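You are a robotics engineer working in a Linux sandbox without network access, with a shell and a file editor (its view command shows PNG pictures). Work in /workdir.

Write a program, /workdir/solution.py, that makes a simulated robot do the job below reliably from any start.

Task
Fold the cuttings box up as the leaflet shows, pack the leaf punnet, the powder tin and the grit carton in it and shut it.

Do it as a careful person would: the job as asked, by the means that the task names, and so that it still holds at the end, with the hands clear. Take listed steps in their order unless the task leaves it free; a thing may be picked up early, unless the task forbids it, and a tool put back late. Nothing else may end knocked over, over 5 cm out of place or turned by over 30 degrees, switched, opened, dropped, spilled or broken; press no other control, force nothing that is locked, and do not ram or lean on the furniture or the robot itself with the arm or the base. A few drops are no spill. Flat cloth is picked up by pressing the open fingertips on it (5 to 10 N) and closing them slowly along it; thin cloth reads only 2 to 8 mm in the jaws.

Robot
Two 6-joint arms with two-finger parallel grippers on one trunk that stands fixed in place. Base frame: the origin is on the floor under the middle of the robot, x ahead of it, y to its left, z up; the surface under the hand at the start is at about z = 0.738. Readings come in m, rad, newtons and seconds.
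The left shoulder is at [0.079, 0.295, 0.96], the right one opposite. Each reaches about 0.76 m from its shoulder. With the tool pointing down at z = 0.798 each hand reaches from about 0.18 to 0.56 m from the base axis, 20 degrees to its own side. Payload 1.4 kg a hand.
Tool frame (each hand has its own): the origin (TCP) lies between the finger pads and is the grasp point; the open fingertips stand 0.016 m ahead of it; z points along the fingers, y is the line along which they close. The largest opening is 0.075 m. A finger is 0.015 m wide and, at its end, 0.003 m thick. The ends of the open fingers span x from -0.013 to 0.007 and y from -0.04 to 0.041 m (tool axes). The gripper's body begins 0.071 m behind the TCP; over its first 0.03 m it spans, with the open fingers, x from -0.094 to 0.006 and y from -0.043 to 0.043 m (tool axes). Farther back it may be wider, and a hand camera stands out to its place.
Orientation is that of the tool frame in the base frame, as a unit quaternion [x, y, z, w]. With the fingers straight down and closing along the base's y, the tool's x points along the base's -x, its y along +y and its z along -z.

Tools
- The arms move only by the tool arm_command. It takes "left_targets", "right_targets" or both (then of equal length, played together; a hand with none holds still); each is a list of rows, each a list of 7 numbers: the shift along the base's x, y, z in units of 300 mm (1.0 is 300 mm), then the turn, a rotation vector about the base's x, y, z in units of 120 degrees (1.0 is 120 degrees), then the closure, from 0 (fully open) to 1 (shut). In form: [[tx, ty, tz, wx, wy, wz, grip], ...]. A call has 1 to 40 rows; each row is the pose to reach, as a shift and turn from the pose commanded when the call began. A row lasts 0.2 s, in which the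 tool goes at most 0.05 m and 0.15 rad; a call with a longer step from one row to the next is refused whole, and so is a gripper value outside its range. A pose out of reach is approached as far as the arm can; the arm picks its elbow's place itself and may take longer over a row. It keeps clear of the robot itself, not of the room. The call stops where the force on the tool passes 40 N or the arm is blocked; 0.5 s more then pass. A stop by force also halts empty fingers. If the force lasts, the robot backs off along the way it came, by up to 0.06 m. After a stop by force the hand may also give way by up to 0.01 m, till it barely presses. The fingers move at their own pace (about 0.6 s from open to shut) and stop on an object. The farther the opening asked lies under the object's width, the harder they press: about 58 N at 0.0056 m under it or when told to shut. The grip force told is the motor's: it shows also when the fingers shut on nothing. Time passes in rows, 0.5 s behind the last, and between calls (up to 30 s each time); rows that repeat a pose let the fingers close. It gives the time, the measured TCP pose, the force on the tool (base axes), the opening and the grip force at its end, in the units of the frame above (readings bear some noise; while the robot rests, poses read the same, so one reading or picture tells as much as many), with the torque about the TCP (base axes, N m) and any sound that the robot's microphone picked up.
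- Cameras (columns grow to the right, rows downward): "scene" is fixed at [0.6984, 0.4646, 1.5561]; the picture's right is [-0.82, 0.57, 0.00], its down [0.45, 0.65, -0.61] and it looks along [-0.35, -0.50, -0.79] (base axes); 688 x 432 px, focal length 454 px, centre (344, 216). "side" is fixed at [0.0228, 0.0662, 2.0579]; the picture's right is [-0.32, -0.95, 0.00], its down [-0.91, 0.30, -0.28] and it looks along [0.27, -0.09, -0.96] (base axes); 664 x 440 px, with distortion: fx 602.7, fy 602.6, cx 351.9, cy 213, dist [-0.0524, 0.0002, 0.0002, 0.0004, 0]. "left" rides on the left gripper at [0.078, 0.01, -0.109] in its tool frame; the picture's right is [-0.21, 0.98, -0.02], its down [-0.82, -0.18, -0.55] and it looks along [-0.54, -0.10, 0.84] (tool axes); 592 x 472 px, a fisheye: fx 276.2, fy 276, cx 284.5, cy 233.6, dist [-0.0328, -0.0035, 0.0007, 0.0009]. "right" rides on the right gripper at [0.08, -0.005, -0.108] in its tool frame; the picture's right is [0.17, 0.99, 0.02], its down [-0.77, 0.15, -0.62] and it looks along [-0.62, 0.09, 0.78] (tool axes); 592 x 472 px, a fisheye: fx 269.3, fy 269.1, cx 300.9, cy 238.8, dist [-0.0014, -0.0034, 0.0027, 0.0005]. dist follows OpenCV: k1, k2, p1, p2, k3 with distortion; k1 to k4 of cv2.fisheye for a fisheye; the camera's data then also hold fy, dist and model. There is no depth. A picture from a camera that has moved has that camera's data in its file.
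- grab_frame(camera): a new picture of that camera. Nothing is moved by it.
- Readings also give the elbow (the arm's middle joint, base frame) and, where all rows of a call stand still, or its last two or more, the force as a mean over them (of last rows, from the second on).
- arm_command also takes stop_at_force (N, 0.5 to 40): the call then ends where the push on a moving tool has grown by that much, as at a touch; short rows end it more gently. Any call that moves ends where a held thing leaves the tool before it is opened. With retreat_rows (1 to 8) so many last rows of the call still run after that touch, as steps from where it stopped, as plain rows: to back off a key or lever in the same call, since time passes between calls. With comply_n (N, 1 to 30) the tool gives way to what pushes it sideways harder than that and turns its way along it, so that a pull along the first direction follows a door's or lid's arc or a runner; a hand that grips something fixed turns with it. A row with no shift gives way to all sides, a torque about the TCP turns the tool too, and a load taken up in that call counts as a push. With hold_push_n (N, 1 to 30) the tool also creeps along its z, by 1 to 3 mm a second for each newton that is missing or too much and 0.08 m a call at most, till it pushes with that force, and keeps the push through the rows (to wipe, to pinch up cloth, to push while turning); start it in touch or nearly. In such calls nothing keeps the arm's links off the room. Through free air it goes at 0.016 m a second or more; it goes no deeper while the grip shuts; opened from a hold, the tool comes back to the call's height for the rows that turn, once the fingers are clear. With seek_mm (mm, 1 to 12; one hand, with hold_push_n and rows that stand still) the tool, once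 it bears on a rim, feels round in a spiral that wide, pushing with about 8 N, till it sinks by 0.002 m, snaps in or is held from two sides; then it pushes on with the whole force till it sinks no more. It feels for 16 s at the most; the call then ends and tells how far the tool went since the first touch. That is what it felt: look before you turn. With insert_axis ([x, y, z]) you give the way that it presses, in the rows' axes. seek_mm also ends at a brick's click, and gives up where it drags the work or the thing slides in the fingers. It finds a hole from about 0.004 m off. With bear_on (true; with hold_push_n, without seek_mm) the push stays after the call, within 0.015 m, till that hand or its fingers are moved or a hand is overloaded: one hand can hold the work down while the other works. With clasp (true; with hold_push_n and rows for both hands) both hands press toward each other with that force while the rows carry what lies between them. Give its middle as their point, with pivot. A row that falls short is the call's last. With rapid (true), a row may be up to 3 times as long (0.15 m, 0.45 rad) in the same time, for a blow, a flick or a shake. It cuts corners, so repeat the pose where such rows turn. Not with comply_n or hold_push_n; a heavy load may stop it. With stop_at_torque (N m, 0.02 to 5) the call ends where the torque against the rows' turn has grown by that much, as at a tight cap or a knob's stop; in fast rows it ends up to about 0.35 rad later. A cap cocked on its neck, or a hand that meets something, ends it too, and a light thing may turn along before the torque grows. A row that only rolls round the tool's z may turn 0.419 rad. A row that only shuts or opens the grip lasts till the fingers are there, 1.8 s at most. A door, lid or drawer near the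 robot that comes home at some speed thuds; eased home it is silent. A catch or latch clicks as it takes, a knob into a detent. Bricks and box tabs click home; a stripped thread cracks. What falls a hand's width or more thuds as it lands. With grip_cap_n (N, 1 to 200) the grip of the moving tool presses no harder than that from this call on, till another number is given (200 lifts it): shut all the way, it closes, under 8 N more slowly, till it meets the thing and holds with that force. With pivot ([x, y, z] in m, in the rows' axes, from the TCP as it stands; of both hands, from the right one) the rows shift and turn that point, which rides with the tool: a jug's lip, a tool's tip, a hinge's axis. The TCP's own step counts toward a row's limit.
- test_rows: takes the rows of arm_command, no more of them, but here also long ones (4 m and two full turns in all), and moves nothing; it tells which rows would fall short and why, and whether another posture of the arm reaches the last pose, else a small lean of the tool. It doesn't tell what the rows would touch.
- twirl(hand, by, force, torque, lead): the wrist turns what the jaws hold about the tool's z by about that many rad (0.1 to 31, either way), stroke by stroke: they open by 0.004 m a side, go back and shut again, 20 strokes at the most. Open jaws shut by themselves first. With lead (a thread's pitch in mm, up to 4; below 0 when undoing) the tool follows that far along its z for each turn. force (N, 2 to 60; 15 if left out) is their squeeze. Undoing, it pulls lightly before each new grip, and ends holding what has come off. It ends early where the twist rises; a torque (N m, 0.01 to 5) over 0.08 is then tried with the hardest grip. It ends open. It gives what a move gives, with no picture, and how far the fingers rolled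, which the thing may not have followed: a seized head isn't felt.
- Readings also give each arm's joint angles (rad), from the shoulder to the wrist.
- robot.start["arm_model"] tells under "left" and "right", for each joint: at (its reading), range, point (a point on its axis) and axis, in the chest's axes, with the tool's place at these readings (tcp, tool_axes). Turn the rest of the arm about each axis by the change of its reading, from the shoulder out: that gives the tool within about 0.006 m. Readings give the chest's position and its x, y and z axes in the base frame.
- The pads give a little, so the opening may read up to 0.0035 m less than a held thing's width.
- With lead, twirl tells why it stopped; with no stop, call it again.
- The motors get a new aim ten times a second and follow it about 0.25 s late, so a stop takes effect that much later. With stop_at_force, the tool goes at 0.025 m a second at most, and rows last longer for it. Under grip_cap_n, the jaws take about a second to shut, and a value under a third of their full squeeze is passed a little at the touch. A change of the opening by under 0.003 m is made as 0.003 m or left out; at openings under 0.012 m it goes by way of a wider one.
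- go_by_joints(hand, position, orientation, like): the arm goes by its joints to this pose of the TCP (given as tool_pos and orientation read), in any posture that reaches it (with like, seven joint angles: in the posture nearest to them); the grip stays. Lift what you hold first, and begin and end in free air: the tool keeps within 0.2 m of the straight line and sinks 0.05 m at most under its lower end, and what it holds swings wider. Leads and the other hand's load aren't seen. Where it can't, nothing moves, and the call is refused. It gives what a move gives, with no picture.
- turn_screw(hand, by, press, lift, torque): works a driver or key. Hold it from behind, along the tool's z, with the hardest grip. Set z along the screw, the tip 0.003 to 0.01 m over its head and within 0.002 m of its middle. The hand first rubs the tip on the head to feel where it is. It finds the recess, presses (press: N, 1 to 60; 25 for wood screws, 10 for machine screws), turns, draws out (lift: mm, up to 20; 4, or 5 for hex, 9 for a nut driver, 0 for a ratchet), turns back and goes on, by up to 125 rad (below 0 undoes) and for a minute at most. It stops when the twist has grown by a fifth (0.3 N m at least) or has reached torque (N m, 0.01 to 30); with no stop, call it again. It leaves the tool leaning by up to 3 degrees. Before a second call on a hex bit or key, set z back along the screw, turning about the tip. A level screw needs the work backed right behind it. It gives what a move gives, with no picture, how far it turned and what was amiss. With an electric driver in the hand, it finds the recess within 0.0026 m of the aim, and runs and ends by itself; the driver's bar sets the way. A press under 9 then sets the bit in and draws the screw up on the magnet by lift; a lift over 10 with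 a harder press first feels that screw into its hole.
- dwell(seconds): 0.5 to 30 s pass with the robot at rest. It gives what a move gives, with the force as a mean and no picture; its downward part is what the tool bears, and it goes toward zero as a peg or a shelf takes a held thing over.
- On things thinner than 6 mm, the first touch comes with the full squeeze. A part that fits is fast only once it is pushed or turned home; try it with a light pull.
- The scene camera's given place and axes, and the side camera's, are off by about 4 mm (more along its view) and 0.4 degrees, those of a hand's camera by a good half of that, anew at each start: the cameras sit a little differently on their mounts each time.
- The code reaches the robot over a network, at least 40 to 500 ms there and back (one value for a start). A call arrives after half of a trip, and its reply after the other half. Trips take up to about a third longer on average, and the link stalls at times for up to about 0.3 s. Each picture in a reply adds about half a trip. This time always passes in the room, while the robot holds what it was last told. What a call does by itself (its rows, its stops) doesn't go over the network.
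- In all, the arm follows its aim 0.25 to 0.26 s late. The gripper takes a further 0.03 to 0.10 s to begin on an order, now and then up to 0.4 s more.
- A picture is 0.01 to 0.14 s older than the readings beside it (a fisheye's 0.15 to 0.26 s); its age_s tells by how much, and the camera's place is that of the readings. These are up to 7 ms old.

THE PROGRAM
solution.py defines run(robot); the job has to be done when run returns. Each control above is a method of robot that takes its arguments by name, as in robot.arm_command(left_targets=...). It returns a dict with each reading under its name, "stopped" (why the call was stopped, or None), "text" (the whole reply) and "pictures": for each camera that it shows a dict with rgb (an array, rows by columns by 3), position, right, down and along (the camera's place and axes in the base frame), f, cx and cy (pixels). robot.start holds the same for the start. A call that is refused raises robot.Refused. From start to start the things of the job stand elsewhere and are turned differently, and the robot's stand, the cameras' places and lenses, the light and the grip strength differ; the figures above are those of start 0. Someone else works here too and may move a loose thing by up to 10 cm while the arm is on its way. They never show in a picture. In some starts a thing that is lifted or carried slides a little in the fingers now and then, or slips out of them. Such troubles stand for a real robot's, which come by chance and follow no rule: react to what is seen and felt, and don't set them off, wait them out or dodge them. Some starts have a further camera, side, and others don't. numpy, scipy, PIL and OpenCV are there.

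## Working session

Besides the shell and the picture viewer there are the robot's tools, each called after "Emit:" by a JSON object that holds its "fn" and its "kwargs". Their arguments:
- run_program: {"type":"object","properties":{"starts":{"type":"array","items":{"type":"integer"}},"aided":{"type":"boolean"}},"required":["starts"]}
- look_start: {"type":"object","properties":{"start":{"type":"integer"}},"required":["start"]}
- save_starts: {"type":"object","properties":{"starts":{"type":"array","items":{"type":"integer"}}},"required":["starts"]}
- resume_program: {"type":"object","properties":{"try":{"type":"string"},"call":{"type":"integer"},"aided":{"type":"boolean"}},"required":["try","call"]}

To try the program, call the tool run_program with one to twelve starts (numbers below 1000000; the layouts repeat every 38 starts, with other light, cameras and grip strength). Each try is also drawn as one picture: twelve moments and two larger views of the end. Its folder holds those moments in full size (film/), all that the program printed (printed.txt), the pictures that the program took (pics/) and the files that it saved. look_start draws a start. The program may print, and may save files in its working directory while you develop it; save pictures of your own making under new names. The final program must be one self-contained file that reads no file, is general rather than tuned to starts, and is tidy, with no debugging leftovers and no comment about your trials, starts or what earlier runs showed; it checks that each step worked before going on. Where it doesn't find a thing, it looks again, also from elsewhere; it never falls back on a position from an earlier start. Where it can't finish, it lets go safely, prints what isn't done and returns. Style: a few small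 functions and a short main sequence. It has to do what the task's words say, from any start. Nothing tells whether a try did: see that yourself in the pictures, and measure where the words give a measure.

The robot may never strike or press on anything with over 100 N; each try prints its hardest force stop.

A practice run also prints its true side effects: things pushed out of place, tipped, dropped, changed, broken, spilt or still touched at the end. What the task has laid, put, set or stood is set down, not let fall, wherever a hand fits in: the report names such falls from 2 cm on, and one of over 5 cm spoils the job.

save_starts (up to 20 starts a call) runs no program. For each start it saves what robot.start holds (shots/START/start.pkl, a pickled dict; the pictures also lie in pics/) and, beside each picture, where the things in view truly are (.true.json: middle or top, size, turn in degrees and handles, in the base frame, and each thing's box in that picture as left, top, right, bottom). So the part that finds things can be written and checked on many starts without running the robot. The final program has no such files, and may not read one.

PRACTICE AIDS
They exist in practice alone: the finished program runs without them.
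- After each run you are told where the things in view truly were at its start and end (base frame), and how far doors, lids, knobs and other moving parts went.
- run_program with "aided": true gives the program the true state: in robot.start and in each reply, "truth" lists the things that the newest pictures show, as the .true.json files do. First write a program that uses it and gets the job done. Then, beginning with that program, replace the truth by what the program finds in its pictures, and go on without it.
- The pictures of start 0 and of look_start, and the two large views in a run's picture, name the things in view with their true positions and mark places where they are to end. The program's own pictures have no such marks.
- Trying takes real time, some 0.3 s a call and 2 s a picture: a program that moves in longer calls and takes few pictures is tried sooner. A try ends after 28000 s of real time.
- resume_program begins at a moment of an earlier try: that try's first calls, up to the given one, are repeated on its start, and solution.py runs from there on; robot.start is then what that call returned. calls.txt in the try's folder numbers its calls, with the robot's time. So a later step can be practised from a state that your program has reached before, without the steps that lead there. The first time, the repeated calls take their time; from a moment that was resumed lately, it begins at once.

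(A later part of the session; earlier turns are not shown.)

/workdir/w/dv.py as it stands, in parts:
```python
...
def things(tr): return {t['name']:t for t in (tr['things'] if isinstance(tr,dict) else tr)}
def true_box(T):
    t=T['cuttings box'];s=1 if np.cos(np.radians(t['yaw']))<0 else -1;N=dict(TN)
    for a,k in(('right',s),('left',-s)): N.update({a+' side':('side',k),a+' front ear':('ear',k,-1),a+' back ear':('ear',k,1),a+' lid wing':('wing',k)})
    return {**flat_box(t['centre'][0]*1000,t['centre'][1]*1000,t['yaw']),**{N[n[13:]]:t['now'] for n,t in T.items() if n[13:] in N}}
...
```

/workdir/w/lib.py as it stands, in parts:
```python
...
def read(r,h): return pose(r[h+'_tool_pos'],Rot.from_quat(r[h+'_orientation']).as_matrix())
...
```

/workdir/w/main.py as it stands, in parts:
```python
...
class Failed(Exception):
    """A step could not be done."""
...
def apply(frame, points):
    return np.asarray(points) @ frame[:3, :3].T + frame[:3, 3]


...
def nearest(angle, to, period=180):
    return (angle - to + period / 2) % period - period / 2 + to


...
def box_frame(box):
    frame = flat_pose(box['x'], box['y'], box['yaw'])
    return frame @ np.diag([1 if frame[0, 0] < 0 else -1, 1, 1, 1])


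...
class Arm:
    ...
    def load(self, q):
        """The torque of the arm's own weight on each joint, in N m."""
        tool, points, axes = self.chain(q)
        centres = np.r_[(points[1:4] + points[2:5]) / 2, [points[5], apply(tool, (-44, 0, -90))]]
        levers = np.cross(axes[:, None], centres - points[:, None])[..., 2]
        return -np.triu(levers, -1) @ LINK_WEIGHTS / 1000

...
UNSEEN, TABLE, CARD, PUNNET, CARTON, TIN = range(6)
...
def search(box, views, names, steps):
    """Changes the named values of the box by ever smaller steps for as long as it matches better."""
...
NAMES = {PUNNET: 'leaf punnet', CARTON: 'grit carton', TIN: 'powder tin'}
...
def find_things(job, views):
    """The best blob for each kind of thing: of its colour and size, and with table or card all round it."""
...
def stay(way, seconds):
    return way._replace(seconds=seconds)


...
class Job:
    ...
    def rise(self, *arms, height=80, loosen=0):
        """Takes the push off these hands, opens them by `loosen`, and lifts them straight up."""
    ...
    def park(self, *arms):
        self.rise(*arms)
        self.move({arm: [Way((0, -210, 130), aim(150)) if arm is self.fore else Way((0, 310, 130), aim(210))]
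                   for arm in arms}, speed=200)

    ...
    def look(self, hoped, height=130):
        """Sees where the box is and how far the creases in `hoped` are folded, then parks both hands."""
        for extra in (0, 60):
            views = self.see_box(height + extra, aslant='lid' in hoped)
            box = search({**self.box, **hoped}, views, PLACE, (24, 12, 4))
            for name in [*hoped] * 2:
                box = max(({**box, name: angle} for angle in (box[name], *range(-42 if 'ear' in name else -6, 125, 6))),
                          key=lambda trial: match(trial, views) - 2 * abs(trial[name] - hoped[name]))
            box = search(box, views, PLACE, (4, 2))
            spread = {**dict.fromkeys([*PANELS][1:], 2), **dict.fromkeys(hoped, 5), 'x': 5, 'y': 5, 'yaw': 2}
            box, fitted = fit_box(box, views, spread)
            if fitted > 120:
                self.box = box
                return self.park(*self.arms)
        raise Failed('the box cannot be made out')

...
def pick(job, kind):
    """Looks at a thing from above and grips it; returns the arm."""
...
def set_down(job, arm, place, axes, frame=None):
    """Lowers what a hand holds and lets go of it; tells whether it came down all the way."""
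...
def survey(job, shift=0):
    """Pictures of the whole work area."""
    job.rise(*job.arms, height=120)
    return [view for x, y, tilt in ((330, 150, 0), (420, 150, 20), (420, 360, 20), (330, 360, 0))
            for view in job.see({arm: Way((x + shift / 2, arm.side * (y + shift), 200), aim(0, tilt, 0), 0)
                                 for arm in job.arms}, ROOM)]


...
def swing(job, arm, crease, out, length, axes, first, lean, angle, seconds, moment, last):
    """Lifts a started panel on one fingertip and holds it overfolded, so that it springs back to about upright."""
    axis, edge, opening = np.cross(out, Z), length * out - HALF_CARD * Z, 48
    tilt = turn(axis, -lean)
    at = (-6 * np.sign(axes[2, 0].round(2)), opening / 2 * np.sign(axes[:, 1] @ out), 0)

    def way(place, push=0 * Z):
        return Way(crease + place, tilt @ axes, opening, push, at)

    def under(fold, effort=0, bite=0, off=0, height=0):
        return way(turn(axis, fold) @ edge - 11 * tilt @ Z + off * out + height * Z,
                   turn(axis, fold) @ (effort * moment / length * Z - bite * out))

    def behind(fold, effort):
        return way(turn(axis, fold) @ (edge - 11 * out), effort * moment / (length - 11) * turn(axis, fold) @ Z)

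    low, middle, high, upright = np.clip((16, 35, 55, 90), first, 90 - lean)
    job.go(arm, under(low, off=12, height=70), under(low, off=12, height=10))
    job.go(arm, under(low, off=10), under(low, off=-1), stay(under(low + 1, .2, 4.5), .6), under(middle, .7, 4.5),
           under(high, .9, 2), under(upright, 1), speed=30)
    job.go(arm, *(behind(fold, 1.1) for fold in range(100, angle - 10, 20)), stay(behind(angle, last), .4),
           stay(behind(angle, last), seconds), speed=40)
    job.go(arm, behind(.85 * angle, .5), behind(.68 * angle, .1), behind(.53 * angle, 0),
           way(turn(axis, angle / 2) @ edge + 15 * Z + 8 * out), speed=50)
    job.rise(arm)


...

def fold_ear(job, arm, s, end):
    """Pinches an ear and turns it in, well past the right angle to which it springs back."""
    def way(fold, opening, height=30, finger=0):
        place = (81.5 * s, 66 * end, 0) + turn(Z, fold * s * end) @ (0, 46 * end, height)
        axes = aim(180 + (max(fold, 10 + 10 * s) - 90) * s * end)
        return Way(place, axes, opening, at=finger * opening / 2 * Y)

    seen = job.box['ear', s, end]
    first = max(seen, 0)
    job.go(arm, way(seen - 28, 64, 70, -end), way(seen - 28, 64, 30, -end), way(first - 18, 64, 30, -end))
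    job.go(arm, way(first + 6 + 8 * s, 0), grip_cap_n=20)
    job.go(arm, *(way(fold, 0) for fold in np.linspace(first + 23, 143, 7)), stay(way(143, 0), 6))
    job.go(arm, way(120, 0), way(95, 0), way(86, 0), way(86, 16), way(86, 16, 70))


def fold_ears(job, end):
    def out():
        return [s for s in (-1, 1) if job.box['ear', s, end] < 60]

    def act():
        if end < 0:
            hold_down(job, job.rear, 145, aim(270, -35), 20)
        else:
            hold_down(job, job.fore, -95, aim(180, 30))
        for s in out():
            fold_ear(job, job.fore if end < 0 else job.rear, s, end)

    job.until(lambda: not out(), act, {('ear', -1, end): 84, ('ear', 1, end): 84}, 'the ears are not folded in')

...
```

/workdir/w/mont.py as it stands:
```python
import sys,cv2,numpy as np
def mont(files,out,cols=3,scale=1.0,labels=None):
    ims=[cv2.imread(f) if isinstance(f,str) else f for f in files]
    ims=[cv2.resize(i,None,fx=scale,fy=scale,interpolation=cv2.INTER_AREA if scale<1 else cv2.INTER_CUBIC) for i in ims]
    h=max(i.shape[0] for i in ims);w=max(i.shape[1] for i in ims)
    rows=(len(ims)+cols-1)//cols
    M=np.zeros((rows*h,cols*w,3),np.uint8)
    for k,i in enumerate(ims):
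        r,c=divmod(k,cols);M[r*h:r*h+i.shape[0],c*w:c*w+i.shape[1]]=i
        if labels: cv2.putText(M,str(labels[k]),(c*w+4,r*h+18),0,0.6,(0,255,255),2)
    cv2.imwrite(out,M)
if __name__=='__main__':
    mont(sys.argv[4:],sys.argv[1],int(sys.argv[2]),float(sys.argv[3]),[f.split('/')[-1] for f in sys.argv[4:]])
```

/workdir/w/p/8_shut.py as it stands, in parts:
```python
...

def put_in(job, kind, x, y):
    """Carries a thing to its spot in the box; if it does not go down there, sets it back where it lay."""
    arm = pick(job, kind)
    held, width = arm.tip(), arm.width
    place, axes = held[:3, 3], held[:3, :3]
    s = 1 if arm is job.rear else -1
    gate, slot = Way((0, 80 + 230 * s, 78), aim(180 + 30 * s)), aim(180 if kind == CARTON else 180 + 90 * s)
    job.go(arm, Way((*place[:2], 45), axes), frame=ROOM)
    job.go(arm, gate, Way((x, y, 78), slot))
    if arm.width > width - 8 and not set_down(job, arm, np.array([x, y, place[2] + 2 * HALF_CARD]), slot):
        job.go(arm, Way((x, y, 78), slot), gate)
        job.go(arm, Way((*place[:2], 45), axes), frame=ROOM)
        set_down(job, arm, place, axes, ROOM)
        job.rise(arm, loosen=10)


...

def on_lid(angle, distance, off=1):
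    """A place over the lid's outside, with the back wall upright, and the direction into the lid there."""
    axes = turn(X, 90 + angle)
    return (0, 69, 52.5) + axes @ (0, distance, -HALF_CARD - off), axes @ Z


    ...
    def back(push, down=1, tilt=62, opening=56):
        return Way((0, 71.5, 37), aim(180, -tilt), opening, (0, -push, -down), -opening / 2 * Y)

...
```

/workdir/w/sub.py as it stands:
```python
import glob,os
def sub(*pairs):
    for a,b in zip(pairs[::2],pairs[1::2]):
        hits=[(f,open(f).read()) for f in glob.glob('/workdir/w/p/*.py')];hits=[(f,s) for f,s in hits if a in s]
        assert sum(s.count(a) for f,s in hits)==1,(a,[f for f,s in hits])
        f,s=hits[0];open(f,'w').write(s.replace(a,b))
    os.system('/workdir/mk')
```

```bash
cd /workdir; ./lq 072_start35 148 170; ls runs/072_start35/v | sort -n | tr '\n' ' '; echo; grep -h "fold_ear:" runs/07[0-2]_*/log.txt | grep -o "fold_ear:[0-9]* .. .* w[0-9.]*" | awk '{print $1,$NF}' | sort | uniq -c | sort -k2,2 -k3,3V | awk '{printf "%s %s x%s; ", $2,$3,$1}'
```

```text
LOOK 150 err: ear+-=22(-24) wing+=2(0)
STEP 150 ears in
151 hold_down K[0 145 15] off[2 0 -1] w0.0
152 hold_down K[0 145 3] off[5 4 -1] w0.0
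153 fold_ear F[-64 -110 30] w64 | ear--=-15
154 fold_ear F[-83 -112 30] w3 | ear--=-0
155 fold_ear F[-54 -29 30] w2 | ear--=143
156 fold_ear F[-54 -29 30] w2.5
157 fold_ear F[-36 -69 70] w15 |
158 fold_ear F[48 -101 30] w64.3
159 fold_ear F[54 -103 30] w17.0
160 fold_ear F[54 -29 30] w0.0
161 fold_ear F[54 -29 30] w0.0
162 fold_ear F[36 -69 70] off[-2 0 1] w16.0
LOOK 168 err:(-24)
169 hold_down F[0 -95 15] off[2 1 0] w0.0
170 hold_down F[0 -95 3] off[1 -2 -6] w0.0
4.pkl 7.pkl 10.pkl 13.pkl 18.pkl 30.pkl 42.pkl 52.pkl 63.pkl 73.pkl 77.pkl 81.pkl 83.pkl 85.pkl 87.pkl 89.pkl 91.pkl 93.pkl 95.pkl 99.pkl 101.pkl 103.pkl 105.pkl 107.pkl 109.pkl 111.pkl 113.pkl 117.pkl 148.pkl 166.pkl 184.pkl 210.pkl 235.pkl 270.pkl 290.pkl 297.pkl 308.pkl 313.pkl 324.pkl 329.pkl 340.pkl 344.pkl 373.pkl 393.pkl 420.pkl 447.pkl 
fold_ear:920 w63.7 x3; fold_ear:920 w63.8 x1; fold_ear:920 w63.9 x2; fold_ear:920 w64.0 x1; fold_ear:920 w64.1 x2; fold_ear:920 w64.3 x3; fold_ear:920 w64.4 x4; fold_ear:921 w2.3 x1; fold_ear:921 w4.3 x1; fold_ear:921 w13.3 x1; fold_ear:921 w16.5 x1; fold_ear:921 w21.8 x1; fold_ear:921 w22.3 x2; fold_ear:921 w22.7 x1; fold_ear:921 w23.8 x1; fold_ear:921 w25.0 x1; fold_ear:921 w25.1 x1; fold_ear:921 w25.5 x1; fold_ear:921 w28.2 x1; fold_ear:921 w28.3 x1; fold_ear:921 w28.4 x1; fold_ear:921 w28.5 x1; fold_ear:922 w2.3 x10; fold_ear:922 w2.5 x22; fold_ear:923 w15.5 x5; fold_ear:923 w16.3 x2; fold_ear:923 w16.4 x6; fold_ear:923 w16.5 x1; fold_ear:923 w16.6 x2; fold_ear:940 w63.5 x2; fold_ear:940 w63.6 x1; fold_ear:940 w63.7 x1; fold_ear:940 w63.8 x3; fold_ear:940 w64.0 x5; fold_ear:940 w64.2 x2; fold_ear:940 w64.3 x1; fold_ear:940 w64.4 x8; fold_ear:940 w64.5 x1; fold_ear:941 w2.3 x1; fold_ear:941 w2.4 x1; fold_ear:941 w2.8 x2; fold_ear:941 w3.0 x1; fold_ear:941 w4.5 x1; fold_ear:941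 w4.6 x1; fold_ear:941 w7.7 x1; fold_ear:941 w9.3 x1; fold_ear:941 w10.4 x1; fold_ear:941 w10.7 x1; fold_ear:941 w13.1 x1; fold_ear:941 w15.6 x1; fold_ear:941 w17.0 x1; fold_ear:941 w19.8 x1; fold_ear:941 w21.7 x1; fold_ear:941 w25.4 x1; fold_ear:941 w25.5 x1; fold_ear:941 w25.6 x2; fold_ear:941 w26.0 x1; fold_ear:941 w28.0 x1; fold_ear:941 w28.7 x1; fold_ear:941 w29.2 x1; fold_ear:942 w0.0 x2; fold_ear:942 w2.2 x2; fold_ear:942 w2.3 x6; fold_ear:942 w2.4 x24; fold_ear:942 w2.5 x14; fold_ear:943 w15.4 x2; fold_ear:943 w15.5 x3; fold_ear:943 w16.0 x1; fold_ear:943 w16.4 x15; fold_ear:943 w16.5 x3; 
```

```bash
cd /workdir/w; cat > t13.py <<'E'
import sys,glob,re,pickle
from dv import *
# where things truly lie in the box at the end of packing and at the end
for d in sorted(sum((glob.glob(f'/workdir/runs/{r}_*') for r in sys.argv[1:]),[])):
    L=open(d+'/log.txt').read()
    m=re.search(r'STEP (\d+) back wall',L)
    if not m: continue
    out=[]
    for n in (m.group(1),re.findall(r'LOOK (\d+)',L.split('STEP '+m.group(1))[1])[:1]):
        if not n: continue
        n=n if isinstance(n,str) else n[0]
        try: j,_,T,G=pickle.load(open(f'{d}/st/{n}.pkl','rb'))
        except Exception as e: continue
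        F=inv(box_frame(true_box(T)));by=T['cuttings box']['yaw']
        out.append(' '.join(f"{NAMES[k][-6:][:3]}{apply(F,1000*np.array(T[NAMES[k]]['centre']))[:2].round().astype(int)}"+(f"{nearest(T[NAMES[k]].get('yaw',0)-by,0,90):.0f}" if k!=TIN else '') for k in NAMES))
    print(d[14:],' | '.join(out[:1]),[ (1000*np.array(T[NAMES[k]]['size'])).round().astype(int).tolist() for k in NAMES])
E
python3 t13.py 066 067 068 069 070 071 072; cd ..; W=200 ./lg 072_start19 284 312 | cut -c1-170
```

```text
066_start0 pun[-34  -3]1 car[36 28]0 er [ 32 -23] [[70, 50, 20], [67, 43, 21], [43, 43, 20]]
067_start1 pun[-34  -4]-1 car[31 26]0 er [ 33 -22] [[66, 47, 20], [66, 43, 20], [42, 42, 20]]
068_start2 pun[-36  -2]0 car[ 31 -20]-1 er [32 29] [[72, 51, 21], [70, 45, 21], [42, 42, 20]]
068_start4 pun[-35   5]0 car[ 30 -20]0 er [31 28] [[69, 50, 22], [60, 39, 21], [45, 45, 19]]
068_start5 pun[-35   2]0 car[ 38 -17]-2 er [38 35] [[66, 47, 20], [63, 41, 20], [44, 44, 22]]
068_start6 pun[-34  -1]0 car[33 28]0 er [ 36 -22] [[66, 47, 20], [66, 43, 20], [46, 46, 21]]
068_start7 pun[-34   0]1 car[31 25]0 er [ 33 -24] [[74, 53, 21], [62, 40, 19], [44, 44, 20]]
069_start10 pun[-34   2]0 car[ 30 -21]0 er [33 28] [[72, 52, 21], [64, 41, 21], [46, 46, 22]]
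069_start11 pun[-36  -2]1 car[30 27]1 er [ 31 -23] [[68, 48, 22], [68, 44, 21], [47, 47, 21]]
069_start12 pun[-36  -4]1 car[34 29]0 er [ 34 -20] [[73, 52, 21], [63, 41, 20], [48, 48, 22]]
069_start3 pun[-35   4]0 car[ 30 -21]0 er [32 30] [[69, 49, 21], [63, 40, 19], [46, 46, 23]]
069_start8 pun[-35  -4]0 car[29 25]0 er [ 32 -25] [[69, 49, 21], [63, 41, 19], [48, 48, 22]]
069_start9 pun[-35   3]0 car[32 24]1 er [ 32 -23] [[67, 48, 23], [66, 43, 21], [43, 43, 21]]
070_start14 pun[-34   3]-1 car[ 29 -21]0 er [32 29] [[75, 54, 20], [61, 39, 21], [42, 42, 20]]
070_start15 pun[-34   4]-1 car[30 25]0 er [ 33 -22] [[69, 50, 22], [66, 42, 21], [44, 44, 21]]
070_start24 pun[-34  -4]0 car[31 27]0 er [ 29 -24] [[68, 49, 20], [64, 41, 21], [44, 44, 23]]
070_start27 pun[-35   0]0 car[31 27]0 er [ 33 -23] [[72, 51, 21], [65, 42, 18], [43, 43, 20]]
072_start13 pun[-33   0]1 car[29 26]0 er [ 33 -23] [[75, 53, 22], [69, 44, 20], [48, 48, 21]]
072_start19 pun[-38 -14]-7 car[28 24]1 er [ 31 -27] [[72, 51, 21], [64, 41, 20], [45, 45, 21]]
072_start23 pun[-35   4]0 car[29 26]0 er [ 32 -25] [[65, 47, 20], [62, 40, 20], [48, 48, 22]]
072_start26 pun[-35   1]0 car[ 27 -20]-1 er [33 29] [[66, 47, 21], [66, 43, 20], [46, 46, 22]]
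072_start30 pun[-34  -2]0 car[34 26]1 er [ 35 -21] [[75, 53, 21], [67, 43, 21], [44, 44, 21]]
072_start35 pun[-35   7]0 car[ 31 -18]0 er [31 31] [[69, 49, 21], [69, 45, 19], [46, 46, 21]]
284 look:638 K[0 310 130] w0.0 F[0 -210 130] off[1 -2 1] w0.0
LOOK 284 1cpu err: top=85(89) inner=95(90) lid=2(0) flap=70(75) ear+-=85(90) wing+=96(93) ear--=85(90)
STEP 284 packing
285 pick:677 K[0 310 130] w0.0 F[0 -210 130] off[1 -2 1] w0.0
286 pick:678 K[17 364 130] off[1 2 2] w0.0 F[22 -276 130] off[2 -2 2] w0.0
287 pick:679 K[64 484 100] off[3 0 -1] w74.4
288 pick:680 K[64 484 70] off[2 1 -1] w74.4
THINGS 289 punnet [311. 439.] 72x52 err[2. 0.] -1deg; carton [375. 367.] 57x44 err[-2.  7.] 0deg;
290 pick:685 K[65 483 7] off[4 -1 -2] w74.4
291 pick:687 K[65 483 7] off[3 0 -1] w51.2
292 put_in:1063 K[68 483 45] w51.2 |   punnet=[308 437  50]
293 put_in:1064 K[-36 2 78] off[3 3 2] w51.2 |   punnet=[408 -49  82]
294 set_down:696 K[-36 2 31] off[0 0 -2] w51.2 |   punnet=[407 -55  28]
295 set_down:697 K[-36 2 9] off[4 -2 2] w51.2 |   punnet=[407 -54  14]
296 set_down:700 K[-36 2 59] off[-2 -1 1] w58.2
297 packed:1074 K[-36 2 80] off[-2 -1 -1] w58.2 F[22 -276 130] off[2 -1 2] w0.0
298 packed:1074 K[0 310 130] off[1 3 0] w58.2 F[0 -210 130] off[1 2 2] w0.0
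299 packed:1075 F[0 40 110] off[2 1 0] w75.0
THINGS 300 punnet [407. -53.] 72x52 err[0. 1.] 1deg;
301 pick:677 K[0 310 130] off[2 2 -1] w58.2 F[0 40 110] off[2 0 0] w75.0
302 pick:678 K[17 364 130] w58.2 F[22 -276 130] w75.0
303 pick:679 K[-4 403 100] off[1 0 -2] w75.0
304 pick:680 K[-4 403 70] off[2 3 -1] w75.0
THINGS 305 carton [378. 362.] 67x44 err[1. 1.] -0deg;
306 pick:685 K[-2 405 7] off[3 0 -2] w66.0
307 pick:687 K[-2 405 7] off[3 1 -2] w40.8 |   carton=[374 360  10]
308 put_in:1063 K[1 407 45] w40.8 |   carton=[375 360  48]
309 put_in:1064 K[31 27 78] off[2 1 -4] w40.8 |   carton=[350 -16  80]
310 set_down:696 K[31 27 30] off[1 0 -2] w40.8 |   carton=[350 -18  34]
311 set_down:697 K[31 27 8] off[2 -1 3] w40.8 |   punnet=[417 -56  14]  carton=[350 -18  16]
312 set_down:700 K[31 27 58] w47.8 |   carton=[351 -18  12]
```

```bash
cd /workdir/w; cat > e1.py <<'E'
from sub import sub
sub('''def fold_ear(job, arm, s, end):
    """Pinches an ear and turns it in, well past the right angle to which it springs back."""
''','''def fold_ear(job, arm, s, end, seen):
    """Pinches an ear and turns it well past the right angle to which it springs back; tells whether it was held."""
''',
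'''    seen = job.box['ear', s, end]
    first = max(seen, 0)
''','''    first = max(seen, 0)
''',
'''    job.go(arm, way(120, 0), way(95, 0), way(86, 0), way(86, 16), way(86, 16, 70))
''','''    held = arm.width > 1
    job.go(arm, way(120, 0), way(95, 0), way(86, 0), way(86, 16), way(86, 16, 70))
    return held
''',
'''        return [s for s in (-1, 1) if job.box['ear', s, end] < 60]
''','''        return [s for s in (-1, 1) if s not in turned or job.box['ear', s, end] < 60]
''',
'''            fold_ear(job, job.fore if end < 0 else job.rear, s, end)

''','''            seen = job.box['ear', s, end]
            if fold_ear(job, job.fore if end < 0 else job.rear, s, end, seen if s in turned else min(seen, -20)):
                turned.add(s)

    turned = set()
''',
'''stay(behind(angle, last), .4),''','''stay(behind(angle, last), 1),''',
'''                box = max(({**box, name: angle} for angle in (box[name], *range(-42 if 'ear' in name else -6, 125, 6))),
''','''                angles = box[name], *range(-42 if 'ear' in name else -6, hoped[name] + 14, 6)
                box = max(({**box, name: angle} for angle in angles),
''')
s=open('p/8_shut.py').read()
a=s.index('def put_in');b=s.index('def on_lid')
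s=s[:a]+'''def packing_axes(job, arm, kind):
    return aim(180 if kind == CARTON else 270 if arm is job.rear else 90)


def box_place(job, kind):
    return apply(inv(job.frame), job.things[kind].place)


def in_box(job, kind):
    return all(abs(box_place(job, kind)[:2]) < (65, 52))


def put_in(job, kind, slot):
    """Carries a thing to its slot, or back again if it does not go down there; tells whether it was set in."""
    arm = pick(job, kind)
    held, width = arm.tip(), arm.width
    place, axes, square = held[:3, 3], held[:3, :3], packing_axes(job, arm, kind)
    s = 1 if arm is job.rear else -1
    lifted, gate = Way((*place[:2], 45), axes), Way((0, 80 + 230 * s, 78), aim(180 + 30 * s))
    job.go(arm, lifted, frame=ROOM)
    job.go(arm, gate, Way(slot + 78 * Z, square))
    if arm.width < width - 8:
        return False
    if set_down(job, arm, slot + (place[2] + 2 * HALF_CARD) * Z, square):
        return True
    job.go(arm, Way(slot + 78 * Z, square), gate)
    job.go(arm, lifted, frame=ROOM)
    set_down(job, arm, place, axes, ROOM)
    job.rise(arm, loosen=10)
    return False


def set_right(job, kind, slot):
    """Grips a thing that lies in the box anew and moves it to its slot; tells whether it was set down there."""
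    arm = job.fore if slot[1] < 0 else job.rear
    place, axes = box_place(job, kind), packing_axes(job, arm, kind)
    job.park(*job.arms)
    job.go(arm, Way(place + 80 * Z, axes, job.things[kind].width + 10), Way(place + 35 * Z, axes), grip_cap_n=200)
    job.go(arm, Way(place + 10 * Z, axes), speed=30)
    job.go(arm, Way(place + 10 * Z, axes, 0, seconds=2.5), Way(place + 20 * Z, axes), speed=30, grip_cap_n=8)
    done = set_down(job, arm, slot + 10 * Z, axes)
    job.rise(arm, loosen=7)
    return done


def pack_one(job, kind, slot):
    """Packs a thing until it is seen at its slot, clear of where the lid's wings and flap come down."""
    for _ in range(8):
        done = (set_right if in_box(job, kind) else put_in)(job, kind, slot)
        job.park(*job.arms)
        job.things[kind] = (find_things(job, job.see({job.fore: Way((0, 40, 110), aim(90), 75)})).get(kind)
                            or find_things(job, survey(job)).get(kind, job.things[kind]))
        place = box_place(job, kind)
        if done and norm(place - slot) < 8 and place[1] - job.things[kind].width / 2 > -52:
            return
    if not in_box(job, kind):
        raise Failed(f'the {NAMES[kind]} is not packed')


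def pack(job):
    end = np.sign(box_place(job, TIN)[1])
    for kind, x, y in ((PUNNET, -36, 6), (CARTON, 31, 4 - 23 * end), (TIN, 31, 4 + 29 * end)):
        pack_one(job, kind, np.array([x, y, 0]))
    job.look({})


'''+s[b:]
open('p/8_shut.py','w').write(s)
E
python3 e1.py; ../mk; python3 -c "import main"; cd ..; ./lq 072_start30 97 122 | head -32
```

```text
LOOK 97 err: 
STEP 97 sides up
98 nip F[109 -40 11] off[2 -2 -1] w63.0
99 nip F[105 -40 2] off[3 -1 -2] w61.0
100 nip F[104 -40 10] off[-27 1 -8] w0 | x=372
101 until F[104 -40 130] w10 K[0 310 130] w10 | x=371
LOOK 107 err: ear+-=-10(0)
108 nip F[109 -40 11] off[2 -1 -1] w63.1
109 nip F[105 -40 2] off[3 -2 -2] w58.8
110 nip F[104 -40 10] off[-26 0 -8] w0.0
111 until F[104 -40 130] off[-3 0 2] w10 K[0 310 130] w10 | x=368
LOOK 117 err: ear+-=-16(0)
118 nip F[109 -40 11] off[3 -2 -1] w62.8
119 nip F[105 -40 2] off[1 -1 -2] w55.7
120 nip F[104 -40 10] off[-3 0 -2] w51 | side+=17
121 nip F[103 -40 13] off[-4 0 -3] w51 | side+=26
122 nip F[109 -40 73] off[0 -2 0] w63 | y=48 side+=9
```

```bash
cd /workdir; for d in runs/069_* runs/070_* runs/072_*; do echo -n "${d#runs/}: "; grep " nip:" $d/log.txt | awk 'NR%5==2 && NR<11' | sed -E 's/.*(at\[[^]]*\]) off(\[[^]]*\]) (w[0-9.]+).*/\2 \3;/' | tr '\n' ' '; grep -m2 "^CAL" $d/log.txt | tail -1 | grep -o "x=[0-9]* y=[-0-9]* yaw=[-0-9]*\|x=[0-9]* y=[-0-9]*" | head -1; done
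```

```text
069_start10: [2 -1 -3] w52.7; [6 3 -7] w53.2; x=379 y=-48
069_start11: [-2 -1 -3] w54.0; [4 2 -4] w54.0; x=382 y=42 yaw=179
069_start12: [1 -1 -2] w53.5; [5 4 -6] w51.2; x=386 y=45 yaw=178
069_start3: [2 -2 -2] w52.7; [6 6 -8] w53.5; x=383 y=47 yaw=180
069_start8: [1 -3 -3] w53.9; [6 4 -8] w52.5; x=377 y=-38 yaw=-1
069_start9: [-1 -2 -3] w53.1; [6 1 -6] w55.4; x=401 y=48 yaw=179
070_start13: x=337 y=-29 yaw=340
070_start14: [2 0 -2] w52.9; [2 1 -2] w47.8; x=377 y=-48
070_start15: [1 -2 -3] w52.7; [5 3 -8] w54.9; x=369 y=46 yaw=183
070_start24: [0 -2 -2] w52.9; [4 0 -7] w51.3; x=364 y=54 yaw=181
070_start26: [-1 -2 -4] w52.3; [9 5 -6] w55.3; x=416 y=-50 yaw=360
070_start27: [1 0 -2] w52.2; [4 1 -5] w52.2; x=361 y=37 yaw=182
072_start13: [2 -1 -4] w51.6; [4 2 -8] w52.2; x=381 y=-45 yaw=360
072_start19: [-1 -1 -3] w52.8; [4 1 -5] w53.2; x=376 y=-43
072_start23: [1 -1 -2] w52.2; [5 1 -5] w52.2; x=377 y=43 yaw=181
072_start26: [-1 -2 -4] w52.8; [6 4 -7] w51.2; x=412 y=-45 yaw=360
072_start30: [3 -1 -2] w61.0; [3 -2 -1] w62.8; x=373 y=47 yaw=181
072_start35: [-3 -1 -4] w53.2; [4 4 -9] w54.0; x=373 y=-49
```

```bash
cd /workdir/w; cat > e1.py <<'E'
from sub import sub
sub('''    for angle in rocks:
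''','''    if arm.width > span + 1:  # The outer finger has caught the table's edge: ease it up over that.
        job.go(arm, way(2, span, 0, 24, share=.2, seconds=4))
    for angle in rocks:
''')
E
python3 e1.py; cd ..; ./sol ""
```

```text
(no output)
```

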